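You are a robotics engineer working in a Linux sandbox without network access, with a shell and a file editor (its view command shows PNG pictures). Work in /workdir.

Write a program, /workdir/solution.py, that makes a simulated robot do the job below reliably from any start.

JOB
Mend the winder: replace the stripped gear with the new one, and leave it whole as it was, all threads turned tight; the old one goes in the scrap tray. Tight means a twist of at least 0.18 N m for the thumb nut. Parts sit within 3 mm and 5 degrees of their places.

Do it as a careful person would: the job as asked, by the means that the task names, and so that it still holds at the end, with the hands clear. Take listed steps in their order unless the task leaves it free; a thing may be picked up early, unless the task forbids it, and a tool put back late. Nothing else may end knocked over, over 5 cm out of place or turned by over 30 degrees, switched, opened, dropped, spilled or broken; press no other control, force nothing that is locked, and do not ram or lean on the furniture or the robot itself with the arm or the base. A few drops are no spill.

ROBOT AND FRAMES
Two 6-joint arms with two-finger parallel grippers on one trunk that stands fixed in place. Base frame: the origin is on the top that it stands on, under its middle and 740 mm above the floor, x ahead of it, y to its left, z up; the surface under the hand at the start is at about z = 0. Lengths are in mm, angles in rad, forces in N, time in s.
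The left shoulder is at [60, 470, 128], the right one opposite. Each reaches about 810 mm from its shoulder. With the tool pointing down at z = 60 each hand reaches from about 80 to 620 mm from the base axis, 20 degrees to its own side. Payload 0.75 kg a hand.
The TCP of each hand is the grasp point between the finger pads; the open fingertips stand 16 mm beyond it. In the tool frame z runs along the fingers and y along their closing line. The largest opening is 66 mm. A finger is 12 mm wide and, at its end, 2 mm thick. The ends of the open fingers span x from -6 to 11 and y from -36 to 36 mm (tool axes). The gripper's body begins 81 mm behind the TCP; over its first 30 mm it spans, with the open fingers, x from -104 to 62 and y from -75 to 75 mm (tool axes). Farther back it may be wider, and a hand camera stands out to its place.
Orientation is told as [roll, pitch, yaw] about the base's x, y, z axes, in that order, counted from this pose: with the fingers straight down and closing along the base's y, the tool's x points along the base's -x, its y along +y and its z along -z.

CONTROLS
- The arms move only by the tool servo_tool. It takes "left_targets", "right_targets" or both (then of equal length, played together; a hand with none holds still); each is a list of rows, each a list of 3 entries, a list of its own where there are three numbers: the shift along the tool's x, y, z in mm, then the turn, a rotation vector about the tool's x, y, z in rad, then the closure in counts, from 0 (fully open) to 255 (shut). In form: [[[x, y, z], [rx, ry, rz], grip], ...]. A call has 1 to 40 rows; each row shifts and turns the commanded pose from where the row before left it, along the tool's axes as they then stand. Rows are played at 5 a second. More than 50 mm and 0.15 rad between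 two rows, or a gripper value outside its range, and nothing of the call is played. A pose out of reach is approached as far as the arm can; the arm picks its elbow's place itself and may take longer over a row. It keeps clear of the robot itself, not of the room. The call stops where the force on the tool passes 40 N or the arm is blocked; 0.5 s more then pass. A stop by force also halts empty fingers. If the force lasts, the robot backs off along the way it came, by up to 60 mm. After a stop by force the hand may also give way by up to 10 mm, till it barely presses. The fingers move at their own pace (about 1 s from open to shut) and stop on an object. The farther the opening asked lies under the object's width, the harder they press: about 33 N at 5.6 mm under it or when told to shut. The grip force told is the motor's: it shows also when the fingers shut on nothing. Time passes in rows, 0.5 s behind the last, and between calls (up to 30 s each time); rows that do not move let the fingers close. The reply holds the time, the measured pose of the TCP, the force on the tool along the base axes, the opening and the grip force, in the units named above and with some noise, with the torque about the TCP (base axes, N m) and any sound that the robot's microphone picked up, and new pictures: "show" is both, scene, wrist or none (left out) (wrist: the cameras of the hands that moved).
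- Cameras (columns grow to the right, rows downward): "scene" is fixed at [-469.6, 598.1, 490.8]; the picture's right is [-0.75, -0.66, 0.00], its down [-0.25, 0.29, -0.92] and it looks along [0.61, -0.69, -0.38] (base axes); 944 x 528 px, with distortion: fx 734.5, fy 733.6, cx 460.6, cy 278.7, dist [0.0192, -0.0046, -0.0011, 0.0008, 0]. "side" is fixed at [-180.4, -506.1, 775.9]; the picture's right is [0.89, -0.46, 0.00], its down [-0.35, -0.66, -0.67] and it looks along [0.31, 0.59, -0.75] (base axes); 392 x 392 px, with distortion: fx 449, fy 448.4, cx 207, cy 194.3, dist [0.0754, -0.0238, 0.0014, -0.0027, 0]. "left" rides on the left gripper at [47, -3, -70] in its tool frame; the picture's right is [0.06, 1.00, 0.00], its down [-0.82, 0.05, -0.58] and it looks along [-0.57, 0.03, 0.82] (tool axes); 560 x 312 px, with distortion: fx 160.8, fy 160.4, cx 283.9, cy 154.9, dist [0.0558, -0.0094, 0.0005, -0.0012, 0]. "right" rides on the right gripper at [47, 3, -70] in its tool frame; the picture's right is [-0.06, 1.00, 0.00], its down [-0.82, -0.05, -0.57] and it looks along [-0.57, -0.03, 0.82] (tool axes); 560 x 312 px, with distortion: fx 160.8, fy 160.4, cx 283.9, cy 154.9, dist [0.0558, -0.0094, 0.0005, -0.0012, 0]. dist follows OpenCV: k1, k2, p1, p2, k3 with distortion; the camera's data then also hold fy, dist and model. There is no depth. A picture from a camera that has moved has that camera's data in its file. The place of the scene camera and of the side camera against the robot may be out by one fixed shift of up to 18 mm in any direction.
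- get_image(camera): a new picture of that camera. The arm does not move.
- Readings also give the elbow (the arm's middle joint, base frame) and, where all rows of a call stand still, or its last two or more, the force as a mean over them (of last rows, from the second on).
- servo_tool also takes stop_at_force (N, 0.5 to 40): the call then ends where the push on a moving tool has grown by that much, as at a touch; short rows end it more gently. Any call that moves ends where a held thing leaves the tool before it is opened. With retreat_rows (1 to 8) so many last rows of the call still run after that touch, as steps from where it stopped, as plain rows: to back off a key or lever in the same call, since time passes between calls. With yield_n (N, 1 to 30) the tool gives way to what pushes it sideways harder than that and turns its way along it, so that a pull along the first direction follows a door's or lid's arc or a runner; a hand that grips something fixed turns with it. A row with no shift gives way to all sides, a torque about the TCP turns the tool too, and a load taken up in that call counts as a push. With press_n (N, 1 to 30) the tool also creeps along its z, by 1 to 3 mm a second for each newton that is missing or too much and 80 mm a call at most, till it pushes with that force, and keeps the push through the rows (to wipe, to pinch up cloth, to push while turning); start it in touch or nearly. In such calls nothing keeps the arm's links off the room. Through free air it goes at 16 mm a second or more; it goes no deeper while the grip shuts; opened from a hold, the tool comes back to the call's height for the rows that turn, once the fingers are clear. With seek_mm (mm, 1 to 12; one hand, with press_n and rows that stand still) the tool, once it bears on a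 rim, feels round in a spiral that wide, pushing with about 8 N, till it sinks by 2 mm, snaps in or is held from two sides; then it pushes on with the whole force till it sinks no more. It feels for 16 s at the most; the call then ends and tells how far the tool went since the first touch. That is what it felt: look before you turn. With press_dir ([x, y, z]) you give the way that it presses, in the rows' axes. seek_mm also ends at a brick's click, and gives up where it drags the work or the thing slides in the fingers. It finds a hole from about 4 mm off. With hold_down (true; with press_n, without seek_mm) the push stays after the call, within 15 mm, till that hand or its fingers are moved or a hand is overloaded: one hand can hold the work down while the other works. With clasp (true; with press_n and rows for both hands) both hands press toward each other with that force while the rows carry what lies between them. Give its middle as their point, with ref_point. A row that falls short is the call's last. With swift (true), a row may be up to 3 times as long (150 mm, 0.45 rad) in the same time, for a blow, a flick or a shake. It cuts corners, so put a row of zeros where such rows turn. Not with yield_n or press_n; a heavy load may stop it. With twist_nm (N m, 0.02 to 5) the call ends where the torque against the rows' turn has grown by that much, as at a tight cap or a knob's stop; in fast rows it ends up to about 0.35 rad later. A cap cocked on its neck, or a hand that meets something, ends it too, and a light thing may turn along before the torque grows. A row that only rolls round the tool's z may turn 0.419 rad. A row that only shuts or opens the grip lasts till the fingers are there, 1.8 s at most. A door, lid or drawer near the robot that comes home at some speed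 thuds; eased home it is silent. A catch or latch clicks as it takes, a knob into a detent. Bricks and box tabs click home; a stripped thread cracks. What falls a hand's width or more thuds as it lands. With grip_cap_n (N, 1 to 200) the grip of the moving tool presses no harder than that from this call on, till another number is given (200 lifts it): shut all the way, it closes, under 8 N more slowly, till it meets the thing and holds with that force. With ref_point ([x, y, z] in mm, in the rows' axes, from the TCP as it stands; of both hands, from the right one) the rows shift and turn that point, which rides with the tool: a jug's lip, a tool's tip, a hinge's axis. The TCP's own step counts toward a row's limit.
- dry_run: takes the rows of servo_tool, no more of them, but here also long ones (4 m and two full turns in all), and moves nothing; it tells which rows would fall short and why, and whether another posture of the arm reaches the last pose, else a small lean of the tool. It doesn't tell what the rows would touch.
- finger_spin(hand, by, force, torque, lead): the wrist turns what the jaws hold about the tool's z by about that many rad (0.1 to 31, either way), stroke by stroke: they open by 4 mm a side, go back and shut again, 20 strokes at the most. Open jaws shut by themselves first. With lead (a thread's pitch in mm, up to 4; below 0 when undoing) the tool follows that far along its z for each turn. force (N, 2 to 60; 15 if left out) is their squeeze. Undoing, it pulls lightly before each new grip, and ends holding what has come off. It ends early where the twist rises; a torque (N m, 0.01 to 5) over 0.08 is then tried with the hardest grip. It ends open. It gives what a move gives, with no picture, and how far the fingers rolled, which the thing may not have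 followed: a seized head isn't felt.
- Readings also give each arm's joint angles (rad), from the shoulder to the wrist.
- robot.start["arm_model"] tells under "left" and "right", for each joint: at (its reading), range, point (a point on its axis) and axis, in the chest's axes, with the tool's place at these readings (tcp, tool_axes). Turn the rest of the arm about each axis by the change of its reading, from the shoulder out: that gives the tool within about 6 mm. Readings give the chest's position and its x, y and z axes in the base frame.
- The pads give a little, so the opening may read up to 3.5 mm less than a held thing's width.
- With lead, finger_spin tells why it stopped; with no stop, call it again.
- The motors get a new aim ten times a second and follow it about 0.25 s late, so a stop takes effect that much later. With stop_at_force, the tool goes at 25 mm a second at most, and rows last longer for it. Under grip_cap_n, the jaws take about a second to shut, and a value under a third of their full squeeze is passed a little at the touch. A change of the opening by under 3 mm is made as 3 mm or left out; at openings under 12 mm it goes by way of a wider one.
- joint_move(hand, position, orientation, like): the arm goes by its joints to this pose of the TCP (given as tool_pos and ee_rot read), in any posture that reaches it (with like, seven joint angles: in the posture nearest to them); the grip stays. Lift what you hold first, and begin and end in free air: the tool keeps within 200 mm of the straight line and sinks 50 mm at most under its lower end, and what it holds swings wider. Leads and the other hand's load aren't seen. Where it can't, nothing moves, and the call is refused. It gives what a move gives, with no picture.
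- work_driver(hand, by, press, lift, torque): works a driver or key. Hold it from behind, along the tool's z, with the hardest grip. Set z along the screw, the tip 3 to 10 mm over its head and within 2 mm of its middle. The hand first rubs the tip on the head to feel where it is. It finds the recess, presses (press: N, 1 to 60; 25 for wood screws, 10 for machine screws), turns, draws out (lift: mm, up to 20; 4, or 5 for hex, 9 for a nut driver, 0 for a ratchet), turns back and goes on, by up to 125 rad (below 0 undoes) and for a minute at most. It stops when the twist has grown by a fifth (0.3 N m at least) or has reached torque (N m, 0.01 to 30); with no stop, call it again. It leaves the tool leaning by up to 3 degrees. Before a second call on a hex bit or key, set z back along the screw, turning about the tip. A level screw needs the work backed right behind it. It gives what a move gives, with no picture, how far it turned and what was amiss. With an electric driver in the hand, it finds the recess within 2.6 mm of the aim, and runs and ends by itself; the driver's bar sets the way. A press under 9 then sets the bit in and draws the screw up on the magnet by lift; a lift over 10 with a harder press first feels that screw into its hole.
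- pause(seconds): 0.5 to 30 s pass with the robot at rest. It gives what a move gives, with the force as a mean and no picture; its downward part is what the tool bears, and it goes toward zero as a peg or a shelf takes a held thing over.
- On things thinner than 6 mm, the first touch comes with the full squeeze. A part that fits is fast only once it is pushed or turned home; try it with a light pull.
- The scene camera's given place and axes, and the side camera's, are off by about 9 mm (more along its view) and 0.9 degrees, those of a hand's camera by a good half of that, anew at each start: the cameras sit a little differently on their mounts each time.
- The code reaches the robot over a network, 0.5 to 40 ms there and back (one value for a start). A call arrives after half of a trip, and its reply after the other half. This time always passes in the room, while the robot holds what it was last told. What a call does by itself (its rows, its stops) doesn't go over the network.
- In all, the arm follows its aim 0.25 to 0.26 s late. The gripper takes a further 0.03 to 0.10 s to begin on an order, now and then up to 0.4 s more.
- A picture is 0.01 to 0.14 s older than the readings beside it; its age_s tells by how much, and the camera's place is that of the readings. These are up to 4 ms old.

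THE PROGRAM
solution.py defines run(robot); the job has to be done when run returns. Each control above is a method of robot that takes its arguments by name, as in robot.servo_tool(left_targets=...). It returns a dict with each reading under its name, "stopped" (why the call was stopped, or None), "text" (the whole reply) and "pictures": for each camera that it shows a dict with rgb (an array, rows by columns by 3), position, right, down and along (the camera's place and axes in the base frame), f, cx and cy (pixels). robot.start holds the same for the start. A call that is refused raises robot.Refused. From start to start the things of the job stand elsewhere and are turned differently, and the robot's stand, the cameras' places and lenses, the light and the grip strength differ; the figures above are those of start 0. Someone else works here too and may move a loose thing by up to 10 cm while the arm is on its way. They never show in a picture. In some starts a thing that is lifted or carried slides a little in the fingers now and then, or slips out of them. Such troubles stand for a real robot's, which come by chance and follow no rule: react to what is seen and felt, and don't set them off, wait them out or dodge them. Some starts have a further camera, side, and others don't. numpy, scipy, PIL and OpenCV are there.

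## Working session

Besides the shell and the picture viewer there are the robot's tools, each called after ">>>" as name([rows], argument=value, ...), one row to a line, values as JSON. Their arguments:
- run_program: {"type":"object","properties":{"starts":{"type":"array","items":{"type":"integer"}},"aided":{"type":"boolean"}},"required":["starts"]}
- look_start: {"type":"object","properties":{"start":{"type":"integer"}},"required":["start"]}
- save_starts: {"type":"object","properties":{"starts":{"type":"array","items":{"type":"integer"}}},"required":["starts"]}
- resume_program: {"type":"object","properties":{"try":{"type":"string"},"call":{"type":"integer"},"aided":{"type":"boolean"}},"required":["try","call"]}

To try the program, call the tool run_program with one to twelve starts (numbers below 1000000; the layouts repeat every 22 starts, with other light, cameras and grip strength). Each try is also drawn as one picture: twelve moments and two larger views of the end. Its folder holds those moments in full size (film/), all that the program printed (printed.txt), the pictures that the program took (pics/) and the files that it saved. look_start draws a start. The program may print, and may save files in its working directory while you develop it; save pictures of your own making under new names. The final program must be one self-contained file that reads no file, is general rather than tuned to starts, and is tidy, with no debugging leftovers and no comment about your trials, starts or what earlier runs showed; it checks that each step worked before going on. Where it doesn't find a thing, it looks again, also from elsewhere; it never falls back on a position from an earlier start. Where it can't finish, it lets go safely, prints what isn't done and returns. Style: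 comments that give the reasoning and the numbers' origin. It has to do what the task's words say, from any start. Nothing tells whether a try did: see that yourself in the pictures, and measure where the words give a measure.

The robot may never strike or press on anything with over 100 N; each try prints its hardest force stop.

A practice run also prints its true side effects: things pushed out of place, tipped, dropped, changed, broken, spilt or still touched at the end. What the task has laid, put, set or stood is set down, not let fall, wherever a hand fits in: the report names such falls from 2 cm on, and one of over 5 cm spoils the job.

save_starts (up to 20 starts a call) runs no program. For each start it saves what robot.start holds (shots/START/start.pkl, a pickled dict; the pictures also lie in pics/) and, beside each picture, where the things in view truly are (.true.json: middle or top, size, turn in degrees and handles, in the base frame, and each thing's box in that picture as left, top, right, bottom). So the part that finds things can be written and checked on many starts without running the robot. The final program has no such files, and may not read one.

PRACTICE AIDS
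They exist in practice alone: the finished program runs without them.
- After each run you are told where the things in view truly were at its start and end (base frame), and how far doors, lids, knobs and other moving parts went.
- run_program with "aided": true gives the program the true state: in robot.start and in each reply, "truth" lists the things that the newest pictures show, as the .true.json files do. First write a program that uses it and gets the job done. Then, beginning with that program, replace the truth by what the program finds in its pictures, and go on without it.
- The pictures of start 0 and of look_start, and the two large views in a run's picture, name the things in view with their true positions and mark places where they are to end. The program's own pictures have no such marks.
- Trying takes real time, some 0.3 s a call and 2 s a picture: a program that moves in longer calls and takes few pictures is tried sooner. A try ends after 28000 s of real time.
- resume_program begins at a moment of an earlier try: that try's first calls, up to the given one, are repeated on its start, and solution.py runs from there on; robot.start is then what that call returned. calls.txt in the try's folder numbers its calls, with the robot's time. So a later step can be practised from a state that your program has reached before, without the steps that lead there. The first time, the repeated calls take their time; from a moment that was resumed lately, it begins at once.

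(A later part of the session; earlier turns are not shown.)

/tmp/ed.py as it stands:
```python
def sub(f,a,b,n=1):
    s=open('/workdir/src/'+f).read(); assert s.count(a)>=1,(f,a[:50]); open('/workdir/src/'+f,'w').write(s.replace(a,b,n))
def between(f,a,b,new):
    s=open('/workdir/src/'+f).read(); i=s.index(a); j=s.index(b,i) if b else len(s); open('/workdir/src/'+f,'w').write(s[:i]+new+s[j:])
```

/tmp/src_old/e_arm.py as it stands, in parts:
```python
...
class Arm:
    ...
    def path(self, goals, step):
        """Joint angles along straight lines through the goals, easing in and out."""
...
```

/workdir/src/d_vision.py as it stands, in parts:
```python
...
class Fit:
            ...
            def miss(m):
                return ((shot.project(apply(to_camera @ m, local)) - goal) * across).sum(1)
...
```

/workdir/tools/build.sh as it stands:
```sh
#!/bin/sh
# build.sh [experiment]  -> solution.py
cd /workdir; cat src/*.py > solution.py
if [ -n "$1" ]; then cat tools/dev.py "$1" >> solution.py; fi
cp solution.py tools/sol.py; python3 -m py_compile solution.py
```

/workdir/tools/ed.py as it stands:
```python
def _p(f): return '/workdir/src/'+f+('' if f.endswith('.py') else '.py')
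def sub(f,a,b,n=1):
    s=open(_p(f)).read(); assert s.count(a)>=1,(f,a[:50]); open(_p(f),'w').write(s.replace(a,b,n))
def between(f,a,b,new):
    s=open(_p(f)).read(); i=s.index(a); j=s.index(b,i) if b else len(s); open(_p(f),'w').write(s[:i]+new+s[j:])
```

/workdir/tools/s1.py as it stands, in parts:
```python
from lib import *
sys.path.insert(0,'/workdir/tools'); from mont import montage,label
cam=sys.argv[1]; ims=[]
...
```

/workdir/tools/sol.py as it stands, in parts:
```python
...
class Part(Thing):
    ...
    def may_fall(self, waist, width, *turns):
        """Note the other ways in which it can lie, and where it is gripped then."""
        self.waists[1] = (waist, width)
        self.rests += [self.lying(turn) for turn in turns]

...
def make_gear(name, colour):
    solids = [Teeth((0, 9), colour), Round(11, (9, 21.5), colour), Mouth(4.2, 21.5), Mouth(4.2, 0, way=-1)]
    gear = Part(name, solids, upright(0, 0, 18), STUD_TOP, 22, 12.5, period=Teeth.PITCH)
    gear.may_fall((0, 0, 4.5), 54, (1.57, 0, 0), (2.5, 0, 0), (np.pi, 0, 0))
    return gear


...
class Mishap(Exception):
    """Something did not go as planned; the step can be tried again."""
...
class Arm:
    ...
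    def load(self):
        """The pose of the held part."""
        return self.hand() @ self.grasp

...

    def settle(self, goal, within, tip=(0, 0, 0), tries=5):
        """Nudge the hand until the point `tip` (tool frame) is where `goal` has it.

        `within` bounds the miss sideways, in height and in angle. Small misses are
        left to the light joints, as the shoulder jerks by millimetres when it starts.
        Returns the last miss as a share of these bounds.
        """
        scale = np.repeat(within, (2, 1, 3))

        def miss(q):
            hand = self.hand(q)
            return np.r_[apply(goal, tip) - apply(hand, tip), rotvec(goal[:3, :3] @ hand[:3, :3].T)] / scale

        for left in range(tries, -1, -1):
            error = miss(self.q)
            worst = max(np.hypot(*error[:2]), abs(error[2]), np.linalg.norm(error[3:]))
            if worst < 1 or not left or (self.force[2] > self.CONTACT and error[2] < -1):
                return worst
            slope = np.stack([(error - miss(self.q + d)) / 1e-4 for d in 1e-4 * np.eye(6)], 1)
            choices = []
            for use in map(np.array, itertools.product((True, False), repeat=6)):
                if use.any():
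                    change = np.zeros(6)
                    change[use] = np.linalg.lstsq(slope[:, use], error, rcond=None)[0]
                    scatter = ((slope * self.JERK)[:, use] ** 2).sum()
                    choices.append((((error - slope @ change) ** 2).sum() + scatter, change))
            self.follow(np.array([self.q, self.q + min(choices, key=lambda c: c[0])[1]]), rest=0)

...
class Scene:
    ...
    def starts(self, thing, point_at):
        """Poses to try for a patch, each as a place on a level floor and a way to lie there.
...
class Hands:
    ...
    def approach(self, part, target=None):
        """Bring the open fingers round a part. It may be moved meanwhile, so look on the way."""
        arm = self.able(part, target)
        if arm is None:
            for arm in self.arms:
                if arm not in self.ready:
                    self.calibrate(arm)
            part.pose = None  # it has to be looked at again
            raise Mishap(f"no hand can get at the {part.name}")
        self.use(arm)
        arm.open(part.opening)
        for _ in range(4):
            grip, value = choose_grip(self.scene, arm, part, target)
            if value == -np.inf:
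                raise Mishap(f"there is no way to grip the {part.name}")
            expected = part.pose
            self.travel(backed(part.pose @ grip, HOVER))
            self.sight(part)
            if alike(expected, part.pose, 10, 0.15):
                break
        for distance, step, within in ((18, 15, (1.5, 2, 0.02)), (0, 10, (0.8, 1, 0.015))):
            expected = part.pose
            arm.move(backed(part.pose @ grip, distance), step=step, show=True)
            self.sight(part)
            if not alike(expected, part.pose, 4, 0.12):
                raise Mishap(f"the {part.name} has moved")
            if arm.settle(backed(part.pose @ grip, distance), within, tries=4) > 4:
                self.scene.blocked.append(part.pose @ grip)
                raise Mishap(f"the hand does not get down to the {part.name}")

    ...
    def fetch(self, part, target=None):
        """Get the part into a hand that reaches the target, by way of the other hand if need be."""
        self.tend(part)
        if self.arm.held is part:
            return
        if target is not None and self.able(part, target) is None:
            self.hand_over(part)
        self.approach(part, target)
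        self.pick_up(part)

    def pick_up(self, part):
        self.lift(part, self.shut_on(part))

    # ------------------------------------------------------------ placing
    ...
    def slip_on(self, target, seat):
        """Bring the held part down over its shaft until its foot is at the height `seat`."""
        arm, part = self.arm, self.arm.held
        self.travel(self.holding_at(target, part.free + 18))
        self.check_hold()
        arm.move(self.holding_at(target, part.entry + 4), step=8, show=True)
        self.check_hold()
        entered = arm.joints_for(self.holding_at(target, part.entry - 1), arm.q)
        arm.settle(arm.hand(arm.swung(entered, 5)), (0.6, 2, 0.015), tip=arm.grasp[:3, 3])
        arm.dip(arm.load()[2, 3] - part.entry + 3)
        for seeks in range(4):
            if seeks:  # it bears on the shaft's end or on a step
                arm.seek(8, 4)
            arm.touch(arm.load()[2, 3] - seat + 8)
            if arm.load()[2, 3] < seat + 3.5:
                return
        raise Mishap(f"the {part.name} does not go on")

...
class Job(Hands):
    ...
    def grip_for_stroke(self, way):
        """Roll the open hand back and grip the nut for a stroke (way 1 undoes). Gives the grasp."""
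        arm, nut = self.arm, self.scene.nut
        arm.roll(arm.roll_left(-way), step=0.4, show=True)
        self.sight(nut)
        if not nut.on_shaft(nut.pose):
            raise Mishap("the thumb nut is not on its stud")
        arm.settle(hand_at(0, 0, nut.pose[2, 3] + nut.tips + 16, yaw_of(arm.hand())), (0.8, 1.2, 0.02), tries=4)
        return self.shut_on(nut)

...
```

```bash
cd /workdir/tools; cat > /tmp/ed1.py <<'E'
import sys; sys.path.insert(0,'/workdir/tools')
from ed import *
sub('e_arm','def settle(self, goal, within, tip=(0, 0, 0), tries=5):','def settle(self, goal, within, tip=(0, 0, 0)):')
sub('e_arm','''        `within` bounds the miss sideways, in height and in angle. Small misses are
        left to the light joints, as the shoulder jerks by millimetres when it starts.
        Returns the last miss as a share of these bounds.
''','''        `within` bounds the miss sideways, in height and in angle. Small misses are
        left to the light joints, as the shoulder jerks by millimetres when it starts.
        A nudge may also make things worse, so the bounds widen with each one.
        Returns the last miss as a share of these bounds.
''')
sub('e_arm','''        for left in range(tries, -1, -1):
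            error = miss(self.q)
            worst = max(np.hypot(*error[:2]), abs(error[2]), np.linalg.norm(error[3:]))
            if worst < 1 or not left or (self.force[2] > self.CONTACT and error[2] < -1):
''','''        for allowed in (1, 1, 1, 1.1, 1.3, 1.5, 1.7, 2, 2.5, np.inf):
            error = miss(self.q)
            worst = max(np.hypot(*error[:2]), abs(error[2]), np.linalg.norm(error[3:]))
            if worst < allowed or (self.force[2] > self.CONTACT and error[2] < -1):
''')
sub('i_job','within, tries=4) > 4','within) > 4')
sub('j_steps','(0.8, 1.2, 0.02), tries=4)','(0.8, 1.2, 0.02))')
sub('i_job','if arm.load()[2, 3] < seat + 3.5:','if arm.load()[2, 3] < seat + part.proud + 0.5:')
sub('c_parts','''    gear.may_fall((0, 0, 4.5)''','''    gear.proud = 5  # a gear that is out of mesh stands on the other teeth, 9 mm higher
    gear.may_fall((0, 0, 4.5)''')
sub('i_job','''        self.approach(part, target)
        self.pick_up(part)

    def pick_up''','''        self.approach(part, target)
        self.pick_up(part)
        if part.fallen and target is not None:
            raise Mishap(f"the {part.name} has fallen over")

    def pick_up''')
E
python3 /tmp/ed1.py; cd ..; cat src/b_shapes.py src/d_vision.py src/f_look.py
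```

```text
# ---------------------------------------------------------------- solids
# A solid tells which of its edges can be seen from an eye point (as points,
# tangents and the number of faces seen there), which lines of sight it blocks,
# and how far points are from it. Its cloud is a set of points on its surface.

SPACING = 14  # of a cloud; close enough that no rod fits through with the clearance kept


def _ray_ends(eye, points):
    """Lines of sight, and the share of each that ends just short of its point."""
    d = points - eye
    d = np.where(np.abs(d) < 1e-9, 1e-9, d)
    return d, 1 - 0.8 / np.linalg.norm(d, axis=1)


def _outside(excess):
    """Signed distance, from how far a point lies beyond each pair of faces."""
    return np.linalg.norm(np.maximum(excess, 0), axis=-1) + np.minimum(excess.max(-1), 0)


def _spaced(low, high):
    return np.linspace(low, high, int((high - low) / SPACING) + 2)


class Hull:
    """The convex solid normals . p <= offsets. It only ever blocks the view."""

    colour = None

    def __init__(self, normals, offsets):
        scale = np.linalg.norm(normals, axis=1)
        self.normals = np.array(normals) / scale[:, None]
        self.offsets = np.array(offsets) / scale

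    def edges(self, eye):
        return []

    def blocks(self, eye, points, margin):
        d, end = _ray_ends(eye, points)
        slope = d @ self.normals.T
        slope = np.where(np.abs(slope) < 1e-9, 1e-9, slope)
        t = (self.offsets + margin - self.normals @ eye) / slope
        enter = np.where(slope < 0, t, 0).max(1)
        return enter < np.minimum(np.where(slope > 0, t, 1).min(1), end)


class Box(Hull):
    def __init__(self, x, y, z, colour=None):
        self.lo, self.hi = np.array([x, y, z], float).T
        self.colour, self.top = colour, self.hi[2]
        super().__init__(np.vstack([np.eye(3), -np.eye(3)]), np.r_[self.hi, -self.lo])

    def edges(self, eye):
        found = []
        for a in range(3):
            b, c = (a + 1) % 3, (a + 2) % 3
            n = int(np.clip((self.hi[a] - self.lo[a]) / 4, 1, 40))
            for sb, sc in ((0, 0), (0, 1), (1, 0), (1, 1)):
                p = np.zeros((n, 3))
                p[:, a] = np.linspace(self.lo[a], self.hi[a], n + 2)[1:-1]
                p[:, b], p[:, c] = (self.lo, self.hi)[sb][b], (self.lo, self.hi)[sc][c]
                faces = sum((eye[k] - p[0, k]) * (2 * s - 1) > 0 for k, s in ((b, sb), (c, sc)))
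                if faces:
                    found.append((p, np.tile(np.eye(3)[a], (n, 1)), np.full(n, faces)))
        return found

    def moved(self, shift):
        return Box(*np.c_[self.lo + shift, self.hi + shift], self.colour)

    def distance(self, points):
        return _outside(np.maximum(self.lo - points, points - self.hi))

    def cloud(self):
        grid = np.stack(np.meshgrid(*map(_spaced, self.lo, self.hi)), -1).reshape(-1, 3)
        return grid[self.distance(grid) > -0.01]


class Round:
    """A cylinder or cone along z, of radius r[0] at z[0] and r[1] at z[1]."""

    def __init__(self, r, z, colour=None, at=(0, 0), rims=(True, True), sides=True):
        self.r, self.z = np.broadcast_to(np.array(r, float), 2), np.array(z, float)
        self.centre = np.array([at[0], at[1], 0.0])
        self.colour, self.top, self.rims, self.sides = colour, z[1], rims, sides
        self.flare = (self.r[1] - self.r[0]) / (self.z[1] - self.z[0])

    def edges(self, eye):
        found = []
        for r, z, sign, drawn in zip(self.r, self.z, (-1, 1), self.rims):
            if drawn:
                out, along = ring(int(np.clip(3 * r, 14, 48)))
                p = self.centre + r * out + [0, 0, z]
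                faces = (((eye - p) * (out - [0, 0, self.flare])).sum(1) > 0) + int((eye[2] - z) * sign > 0)
                found.append((p[faces > 0], along[faces > 0], faces[faces > 0]))
        e = eye - self.centre
        cos = (self.r[0] + self.flare * (e[2] - self.z[0])) / (np.hypot(e[0], e[1]) + 1e-9)
        n = int(np.clip((self.z[1] - self.z[0]) / 3, 0, 14))
        if self.sides and abs(cos) < 0.9 and n:
            for sign in (-1, 1):
                a = np.arctan2(e[1], e[0]) + sign * np.arccos(cos)
                ends = self.centre + np.c_[self.r * np.cos(a), self.r * np.sin(a), self.z]
                p = np.linspace(ends[0], ends[1], n + 2)[1:-1]
                found.append((p, np.tile(unit(ends[1] - ends[0]), (n, 1)), np.ones(n)))
        return found

    def blocks(self, eye, points, margin):
        d, end = _ray_ends(eye, points)
        t = (self.z[:, None] + [[-margin], [margin]] - eye[2]) / d[:, 2]
        t0, t1 = np.maximum(t.min(0), 0), np.minimum(t.max(0), end)
        e = (eye - self.centre)[:2]
        r0, dr = self.r[0] + margin + self.flare * (eye[2] - self.z[0]), self.flare * d[:, 2]
        a, b, c = (d[:, :2] ** 2).sum(1) - dr ** 2, d[:, :2] @ e - r0 * dr, e @ e - r0 ** 2
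        t = np.array([t0, t1, np.clip(-b / np.where(np.abs(a) < 1e-9, 1e-9, a), t0, t1)])
        return (t0 < t1) & ((a * t * t + 2 * b * t + c).min(0) < 0)

    def moved(self, shift):
        return Round(self.r, self.z + shift[2], self.colour, self.centre[:2] + shift[:2])

    def distance(self, points):
        p = points - self.centre
        radial = np.hypot(p[..., 0], p[..., 1]) - np.interp(p[..., 2], self.z, self.r)
        return _outside(np.stack([radial, np.abs(p[..., 2] - self.z.mean()) - np.ptp(self.z) / 2], -1))

    def cloud(self):
        return np.vstack([self.centre + np.interp(z, self.z, self.r) * ring(12)[0] + [0, 0, z]
                          for z in _spaced(*self.z)])


class Teeth(Round):
    """The disc of a gear with 20 teeth of module 2.5, and a gap on its x axis."""

    PITCH = 2 * np.pi / 20

    def __init__(self, z, colour):
        super().__init__(24.5, z, colour)  # about half of the ring of teeth is filled

    def edges(self, eye):
        z = self.z[int(eye[2] > self.z.mean())]
        out, along = ring(40)
        points, tangents = [22 * out[::2]], [along[::2]]
        for side in (-1, 1):
            for r, half_width, taper in ((23.8, 2.15, 0.15), (26, 1.5, 0.4)):
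                points.append(r * out[1::2] + side * half_width * along[1::2])
                tangents.append(unit(out[1::2] - side * taper * along[1::2]))
        return [(np.vstack(points) + [0, 0, z], np.vstack(tangents), np.ones(100))]

    def cloud(self):
        return Round(27.5, self.z).cloud()


class Mouth(Round):
    """The rim of a hole in a face that looks up (way 1) or down (way -1)."""

    def __init__(self, r, z, at=(0, 0), way=1):
        super().__init__(r, sorted((z - 0.1 * way, z)), at=at, rims=(way < 0, way > 0), sides=False)
        self.way = way

    def edges(self, eye):
        return [(p, t, np.ones(len(p))) for p, t, _ in super().edges(eye) if (eye[2] - self.top) * self.way > 0]


class Bore(Mouth):
    """The mouth of a hollow shaft. From straight above, the bright pin inside is the clearer edge."""

    def edges(self, eye):
        out, along = ring(16)
        pin = 3 * out + [0, 0, PIN_TOP]
        pin += (eye - self.centre - pin) * (self.top - PIN_TOP) / max(eye[2] - PIN_TOP, 1)  # as it shows in the mouth
        seen = np.hypot(pin[:, 0], pin[:, 1]) < self.r[1] - 0.3
        return [(self.centre + pin[seen], along[seen], np.ones(seen.sum()))] if seen.any() else super().edges(eye)


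def ring(n):
    """Outward and tangent directions at n points round the z axis."""
    a = np.arange(n) * 2 * np.pi / n
    return np.c_[np.cos(a), np.sin(a), 0 * a], np.c_[-np.sin(a), np.cos(a), 0 * a]


def hidden(camera, points, bodies, margin):
    """Which points lie behind one of the bodies, each given as (solids, pose)."""
    mask = np.zeros(len(points), bool)
    for solids, where in bodies:
        back = inverse(where)
        eye, local = apply(back, camera[:3, 3]), apply(back, points)
        for solid in solids:
            mask |= solid.blocks(eye, local, margin)
    return mask


def clearance(points, bodies):
    """The distance from each point to the nearest of the bodies."""
    nearest = np.full(points.shape[:-1], np.inf)
    for solids, where in bodies:
        local = apply(inverse(where), points)
        for solid in solids:
            nearest = np.minimum(nearest, solid.distance(local))
    return nearest


# ---------------------------------------------------------------- pictures

GOOD_MATCH, SURE_MATCH = 0.5, 0.72  # shares of an outline that lie on edges; chance gives about a quarter


class Shot:
    """One picture with its lens. `camera` is the camera's pose in the world."""

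    def __init__(self, picture):
        self.image = picture["rgb"].astype(np.float32)
        self.size = np.array(self.image.shape[1::-1])
        self.focal = np.array([picture["f"], picture.get("fy", picture["f"])], float)
        self.centre = np.array([picture["cx"], picture["cy"]], float)
        self.dist = np.array(picture.get("dist", np.zeros(5)), float)
        axes = np.stack([picture["right"], picture["down"], picture["along"]], 1)
        self.told = pose(picture["position"], Rotation.from_matrix(axes).as_matrix())
        self.camera = self.told
        self.fixed = False  # whether the winder's outline has confirmed the camera's pose

    def project(self, points):
        """Pixels of points in the camera's frame; far outside for those out of view."""
        z = points[..., 2]
        x, y = points[..., 0] / np.maximum(z, 1e-3), points[..., 1] / np.maximum(z, 1e-3)
        r = np.minimum(x * x + y * y, 5.0)
        k1, k2, p1, p2, k3 = self.dist
        g = 1 + r * (k1 + r * (k2 + r * k3))
        bent = np.stack([x * g + 2 * p1 * x * y + p2 * (r + 2 * x * x),
                         y * g + p1 * (r + 2 * y * y) + 2 * p2 * x * y], -1)
        return np.where((z > 5)[..., None], np.clip(bent * self.focal + self.centre, -1e4, 1e4), -1e4)

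    def pixels(self, points):
        return self.project(apply(inverse(self.camera), points))

    def rays(self):
        """The direction in the world of each pixel's line of sight."""
        uv = np.stack(np.meshgrid(*map(np.arange, self.size)), -1).astype(float)
        flat = cv2.undistortPoints(((uv - self.centre) / self.focal).reshape(-1, 1, 2), np.eye(3), self.dist)
        return unit(np.dstack([flat.reshape(uv.shape), np.ones(uv.shape[:2])])) @ self.camera[:3, :3].T

    def on_plane(self, rays, height):
        """Where lines of sight come down to this height."""
        eye = self.camera[:3, 3]
        return eye + rays * ((height - eye[2]) / np.minimum(rays[..., 2:], -1e-3))

    def inside(self, uv, border=3):
        return ((uv > border) & (uv < self.size - 1 - border)).all(-1)

    def shows(self, points, blockers):
        return self.inside(self.pixels(points)) & ~hidden(self.camera, points, blockers, 0)

    def sample(self, uv, layer=None):
        layer = self.image if layer is None else layer
        uv = np.asarray(uv, np.float32)
        flat = uv.reshape(-1, 2)
        flat = np.vstack([flat, np.zeros((-len(flat) % 512 + 512, 2), np.float32)]).reshape(-1, 512, 2)
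        values = cv2.remap(layer, flat, None, cv2.INTER_LINEAR, borderMode=cv2.BORDER_REPLICATE)
        return values.reshape((-1,) + layer.shape[2:])[:uv.size // 2].reshape(uv.shape[:-1] + layer.shape[2:])

    def normals(self, seen_from, points, tangents):
        """Pixels of edge points and the directions across the edges there."""
        uv = self.project(apply(seen_from, points))
        along = unit(self.project(apply(seen_from, points + 0.1 * tangents)) - uv)
        return uv, np.c_[-along[:, 1], along[:, 0]]

    def find_edges(self, uv, across, reach):
        """Offset and strength of the best colour step within `reach` pixels of each point."""
        s = np.arange(-reach - 1, reach + 1.01, 0.25)
        line = uv[:, None] + s[None, :, None] * across[:, None]
        along = np.c_[-across[:, 1], across[:, 0]][:, None]
        profile = sum(self.sample(line + k * along) for k in (-0.8, 0, 0.8)) / 3
        step = np.linalg.norm(profile[:, 5:] - profile[:, :-5], axis=2)
        s = (s[5:] + s[:-5]) / 2
        peak = (step[:, 1:-1] >= step[:, :-2]) & (step[:, 1:-1] > step[:, 2:])
        merit = np.sqrt(step[:, 1:-1]) * peak * np.exp(-0.5 * (s[1:-1] / reach) ** 2)
        i, k = merit.argmax(1) + 1, np.arange(len(uv))
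        a, b, c = step[k, i - 1], step[k, i], step[k, i + 1]
        offset = s[i] + 0.25 * np.clip(0.5 * (a - c) / np.minimum(a - 2 * b + c, -1e-6), -1, 1)
        return offset, b * (merit.max(1) > 0)


def outline(shot, bodies, blockers):
    """The edges of the bodies that show in the shot: world points, tangents, weights."""
    points, tangents, faces = [np.zeros((0, 3))], [np.zeros((0, 3))], [[]]
    for solids, where in bodies:
        eye = apply(inverse(where), shot.camera[:3, 3])
        for solid in solids:
            for p, t, f in solid.edges(eye):
                points.append(apply(where, p))
                tangents.append(t @ where[:3, :3].T)
                faces.append(f)
    points, tangents, faces = np.vstack(points), np.vstack(tangents), np.concatenate(faces)
    keep = shot.inside(shot.pixels(points))
    keep[keep] = ~(hidden(shot.camera, points[keep], bodies, -0.1)
                   | hidden(shot.camera, points[keep], blockers, 1.5))
    # A crease between two faces of one colour is fainter than a silhouette.
    return points[keep], tangents[keep], np.where(faces[keep] == 1, 1.0, 0.3)


class Fit:
    """A pose found in a picture, its covariance, and the share of the outline that matched."""

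    def __init__(self, where, covariance, match, count):
        self.pose, self.covariance, self.match, self.count = where, covariance, match, count


def best_of(fits):
    """The fit with the most evidence for it: a long outline that matches counts for more than a short one."""
    return max(fits, key=lambda fit: (fit.match - 0.4) * fit.count, default=None)


def preferred(first, other):
    """The first fit, unless the other is clearly better: among many tries, one is a little better by chance."""
    return other if other.match > first.match + 0.06 else first


def likely_shifts(shot, points, tangents, bounds, steps):
    """Of a grid of shifts, the few that lay an outline best on the picture's edges, as poses."""
    logs = np.log(cv2.GaussianBlur(shot.image, (0, 0), 1.5) + 10)
    across = shot.normals(inverse(shot.camera), points, tangents)[1]
    shifts = np.stack(np.meshgrid(*[np.arange(-b, b + 0.1, s) for b, s in zip(bounds, steps)]), -1).reshape(-1, 3)
    uv = shot.pixels(points + shifts[:, None])
    contrast = np.abs(shot.sample(uv + 2 * across, logs) - shot.sample(uv - 2 * across, logs)).max(2)
    merits = np.minimum(contrast, 0.3).sum(1)  # many edges count for more than a few strong ones
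    for _ in range(6):
        shift = shifts[merits.argmax()]
        merits[np.linalg.norm((shifts - shift) / steps, axis=1) < 3] = 0
        yield pose(shift)


def align(shot, edges_at, start, prior, covariance, reaches):
    """Move a pose until its outline lies on the picture's edges.

    edges_at(pose) gives the outline in the world. The pose is held near `prior`
    by `covariance`, which is told in the pose's own axes.
    """
    where, stiffness = start, np.linalg.inv(covariance)
    information, to_camera = stiffness, inverse(shot.camera)
    match, count = 0.0, 0
    for reach in reaches:
        points, tangents, weights = edges_at(where)
        if len(points) < 20:
            return Fit(prior, covariance, 0.0, 0)
        uv, across = shot.normals(to_camera, points, tangents)
        offset, strength = shot.find_edges(uv, across, reach)
        goal, local = uv + offset[:, None] * across, apply(inverse(where), points)
        trust = weights * np.clip((strength - 4) / 20, 0, 1)  # grain makes steps of about 4 grey levels
        for _ in range(3):
            def miss(m):
                return ((shot.project(apply(to_camera @ m, local)) - goal) * across).sum(1)
            r = miss(where)
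            slope = np.stack([(miss(where @ twist(d)) - r) / d.sum()
                              for d in np.diag([1e-2] * 3 + [1e-4] * 3)], 1)
            # Neighbouring points err alike, so each counts as good to only 0.6 pixel.
            w = trust / (1 + (r / (0.4 * reach)) ** 2) ** 2 / 0.6 ** 2
            information = stiffness + slope.T @ (slope * w[:, None])
            pull = slope.T @ (w * r) + stiffness @ untwist(inverse(prior) @ where)
            where = where @ twist(-np.linalg.solve(information, pull))
        count = len(points)
        match = (weights * (strength > 6) * (np.abs(miss(where)) < 0.8)).sum() / weights.sum()
    return Fit(where, np.linalg.inv(information), match, count)


def align_thing(shot, thing, start, freedom, blockers):
    """Align a thing's outline. `freedom` lists the shifts and turns by which it may well be off.

    Edges draw the outline only over a few pixels, so a poor match is tried again from these.
    """
    def fit_from(where):
        return align(shot, lambda m: outline(shot, [(thing.solids, m)], blockers),
                     where, where, freedom.T @ freedom, (4, 2.5, 1.5, 1.5))

    steps = [sign * step for step in freedom for sign in (-1.2, 1.2)
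             if np.linalg.norm(apply(twist(step), thing.cloud) - thing.cloud, axis=1).max() > 2]
    best = fit_from(start)
    for _ in range(3):
        if best.match > SURE_MATCH:
            break
        fit, start = max(((fit_from(start @ twist(step)), start @ twist(step)) for step in steps),
                         key=lambda pair: pair[0].match)
        if preferred(best, fit) is fit:
            best = fit
        elif best.match > GOOD_MATCH:
            break
    return best
# ---------------------------------------------------------------- finding things


def find_mount(shot, nominal, width):
    """The camera's true place on the hand, from the outline of the fingers."""
    back = inverse(nominal)
    points, tangents = finger_edges(width)
    points, tangents = apply(back, points), tangents @ back[:3, :3].T
    shot.camera = np.eye(4)
    fits = [align(shot, lambda m: (apply(m, points), tangents, np.ones(len(points))),
                  shift, np.eye(4), spread([4, 4, 7], [0.006] * 3), (4, 3, 2, 1.5))
            for shift in likely_shifts(shot, points, tangents, (15, 15, 30), (1, 1, 2))]
    return nominal @ inverse(best_of(fits).pose)


def colour_layers(image, table):
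    """How much each pixel has of each colour, from 0 to 1.

    Colours are told by their log ratio to the grey table nearby, which takes out
    the light and the camera's cast. `table` marks pixels that may well show it.
    """
    logs = np.log(cv2.GaussianBlur(image, (0, 0), 0.6) + 8)
    grey = np.median(logs[table], axis=0)
    for tolerance in (0.3, 0.12, 0.08):
        off = logs - grey
        plain = table & (np.abs(off.mean(2)) < tolerance) & (np.ptp(off, axis=2) < 0.08)
        weight = plain.astype(np.float32)[..., None] + 1e-4
        sums = cv2.blur(cv2.blur(np.dstack([np.where(plain[..., None], logs, grey) * weight, weight]), (71, 71)), (71, 71))
        grey = sums[..., :3] / sums[..., 3:]
    r, g, b = np.moveaxis(logs - grey, 2, 0)
    light, vivid = (r + g + b) / 3, ramp(np.abs(r - g) + np.abs(g - b), 0.25, 0.4)
    red = ramp(r - g, 0.5, 0.7)
    warm = ramp(r - b, 0.25, 0.45) * (1 - red)
    brassy = ramp(g - b - 2.5 * (r - g), -0.04, 0.04)  # g - b is 3.7 times r - g for brass, 1.6 times for wood
    cream = ramp(r - b, 0.05, 0.11) * ramp(light, -0.35, -0.2)
    return {"red": red, "yellow": warm * brassy, "wood": warm * (1 - brassy),
            "teal": ramp(g - r, 0.12, 0.3) * ramp(b - r, 0.1, 0.25),
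            "black": ramp(-light, 0.45, 0.7) * (1 - vivid),
            "white": np.maximum(ramp(light, 0.05, 0.13), cream) * (1 - vivid)}


class View:
    """A shot prepared for finding things by the colour and shape of their patch.

    `covers` are bodies whose pixels tell nothing; `others` are the remaining known ones.
    """

    def __init__(self, shot, covers, others):
        self.shot, self.covers, self.others = shot, covers, others
        self.rays = shot.rays()
        self.ground = shot.on_plane(self.rays, 0)
        self.open = (np.linalg.norm(self.ground - shot.camera[:3, 3], axis=2) < 900) & ~self.behind(covers)
        table = self.open & ~self.behind(others)
        self.layers = colour_layers(shot.image, table if table.sum() > 500 else np.ones_like(table))

    def behind(self, bodies):
        """The pixels that show these bodies, with a margin for their doubtful place."""
        coarse = self.ground[1::3, 1::3]
        mask = hidden(self.shot.camera, coarse.reshape(-1, 3), bodies, 3).reshape(coarse.shape[:2])
        return cv2.resize(mask.astype(np.float32), tuple(map(int, self.shot.size))) > 0

    def share_seen(self, thing, where):
        return self.shot.shows(apply(where, thing.cloud), self.covers).mean()

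    def overlap(self, thing, direction, distance, usable):
        """A function of the thing's pose: intersection over union of its patches with the picture's."""
        window = usable & (self.rays @ direction > np.cos(np.arctan(1.5 * thing.radius / distance)))
        stride = int(np.sqrt(window.sum() / 1500)) + 1
        window[np.arange(len(window)) % stride > 0] = False
        window[:, np.arange(window.shape[1]) % stride > 0] = False
        ends = self.shot.camera[:3, 3] + 2000 * self.rays[window]
        solids = [solid for solid in thing.solids if solid.colour]
        shown = {solid.colour: self.layers[solid.colour][window] for solid in solids}

        def score(where):
            back = inverse(where)
            eye, local = apply(back, self.shot.camera[:3, 3]), apply(back, ends)
            top = np.full(len(ends), -1)
            for k in np.argsort([solid.top for solid in solids]):
                top[solids[k].blocks(eye, local, 0)] = k
            colours = np.array([solid.colour for solid in solids] + [""])[top]
            both = sum(layer[colours == colour].sum() for colour, layer in shown.items())
            return both / ((top >= 0).sum() + shown[thing.colour][top < 0].sum() + 1e-6)
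        return score

    def patches(self, thing, usable):
        """The direction and rough distance of each patch of the thing's colour and about its size."""
        mask = (self.layers[thing.colour] * usable > 0.5).astype(np.uint8)
        mask = cv2.morphologyEx(mask, cv2.MORPH_CLOSE, np.ones((3, 3), np.uint8))
        count, labels, stats, _ = cv2.connectedComponentsWithStats(mask)
        for label in 1 + np.argsort(-stats[1:count, cv2.CC_STAT_AREA])[:8]:
            direction = unit(self.rays[labels == label].mean(0))
            distance = np.linalg.norm(self.shot.on_plane(direction, 0) - self.shot.camera[:3, 3])
            if stats[label, cv2.CC_STAT_AREA] > 0.15 * (self.shot.focal[0] * thing.radius / distance) ** 2:
                yield direction, distance

    def find(self, thing, starts_for):
        """Poses at which the thing may lie, the best first, each with its overlap."""
        colours = {solid.colour for solid in thing.solids if solid.colour}
        similar = [([s for s in solids if s.colour in colours], where) for solids, where in self.others]
        usable, found = self.open & ~self.behind(similar), []
        for direction, distance in self.patches(thing, usable):
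            score = self.overlap(thing, direction, distance, usable)
            starts = starts_for(thing, partial(self.shot.on_plane, direction))
            rated = sorted(((score(place @ rest), place, rest) for place, rest in starts), key=lambda item: -item[0])
            found += [climb(score, place, rest, thing.radius) for value, place, rest in rated[:4] if value > 0.25]
        found = [(value, where) for value, where in found if self.share_seen(thing, where) > 0.4]
        return sorted(found, key=lambda pair: -pair[0])


def climb(score, place, rest, radius):
    """Shift and turn a place on the floor while the score of place @ rest grows."""
    best = score(place @ rest)
    for step in radius * np.array([0.2, 0.1, 0.05, 0.025]):
        moves = [upright(s * step * x, s * step * y, 0, s * step * turn / radius)
                 for x, y, turn in np.eye(3) for s in (-1, 1)]
        for _ in range(8):
            values = [score(place @ move @ rest) for move in moves]
            if max(values) <= best + 1e-4:
                break
            best, place = max(values), place @ moves[np.argmax(values)]
    return best, place @ rest
```

```bash
cd /workdir; awk 'length>120{print FILENAME":"FNR": "length": "$0}' src/*.py; python3 -m pyflakes --version 2>/dev/null; python3 -m pycodestyle --version 2>/dev/null; tools/build.sh /tmp/e0.py
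```

```text
src/f_look.py:28: 123:         sums = cv2.blur(cv2.blur(np.dstack([np.where(plain[..., None], logs, grey) * weight, weight]), (71, 71)), (71, 71))
src/h_plan.py:66: 121:     rests = [part.lying(rotvec(DOWN @ rotation((0, lean, 0)) @ grasp[:3, :3])) for lean in np.radians(range(-65, 66, 5))]
src/h_plan.py:81: 123:     stretch = np.max([np.linalg.norm(grid - apply(scene.base, arm.chain.shoulder * [1, 1, 0]), axis=1) for arm in arms], 0)
```

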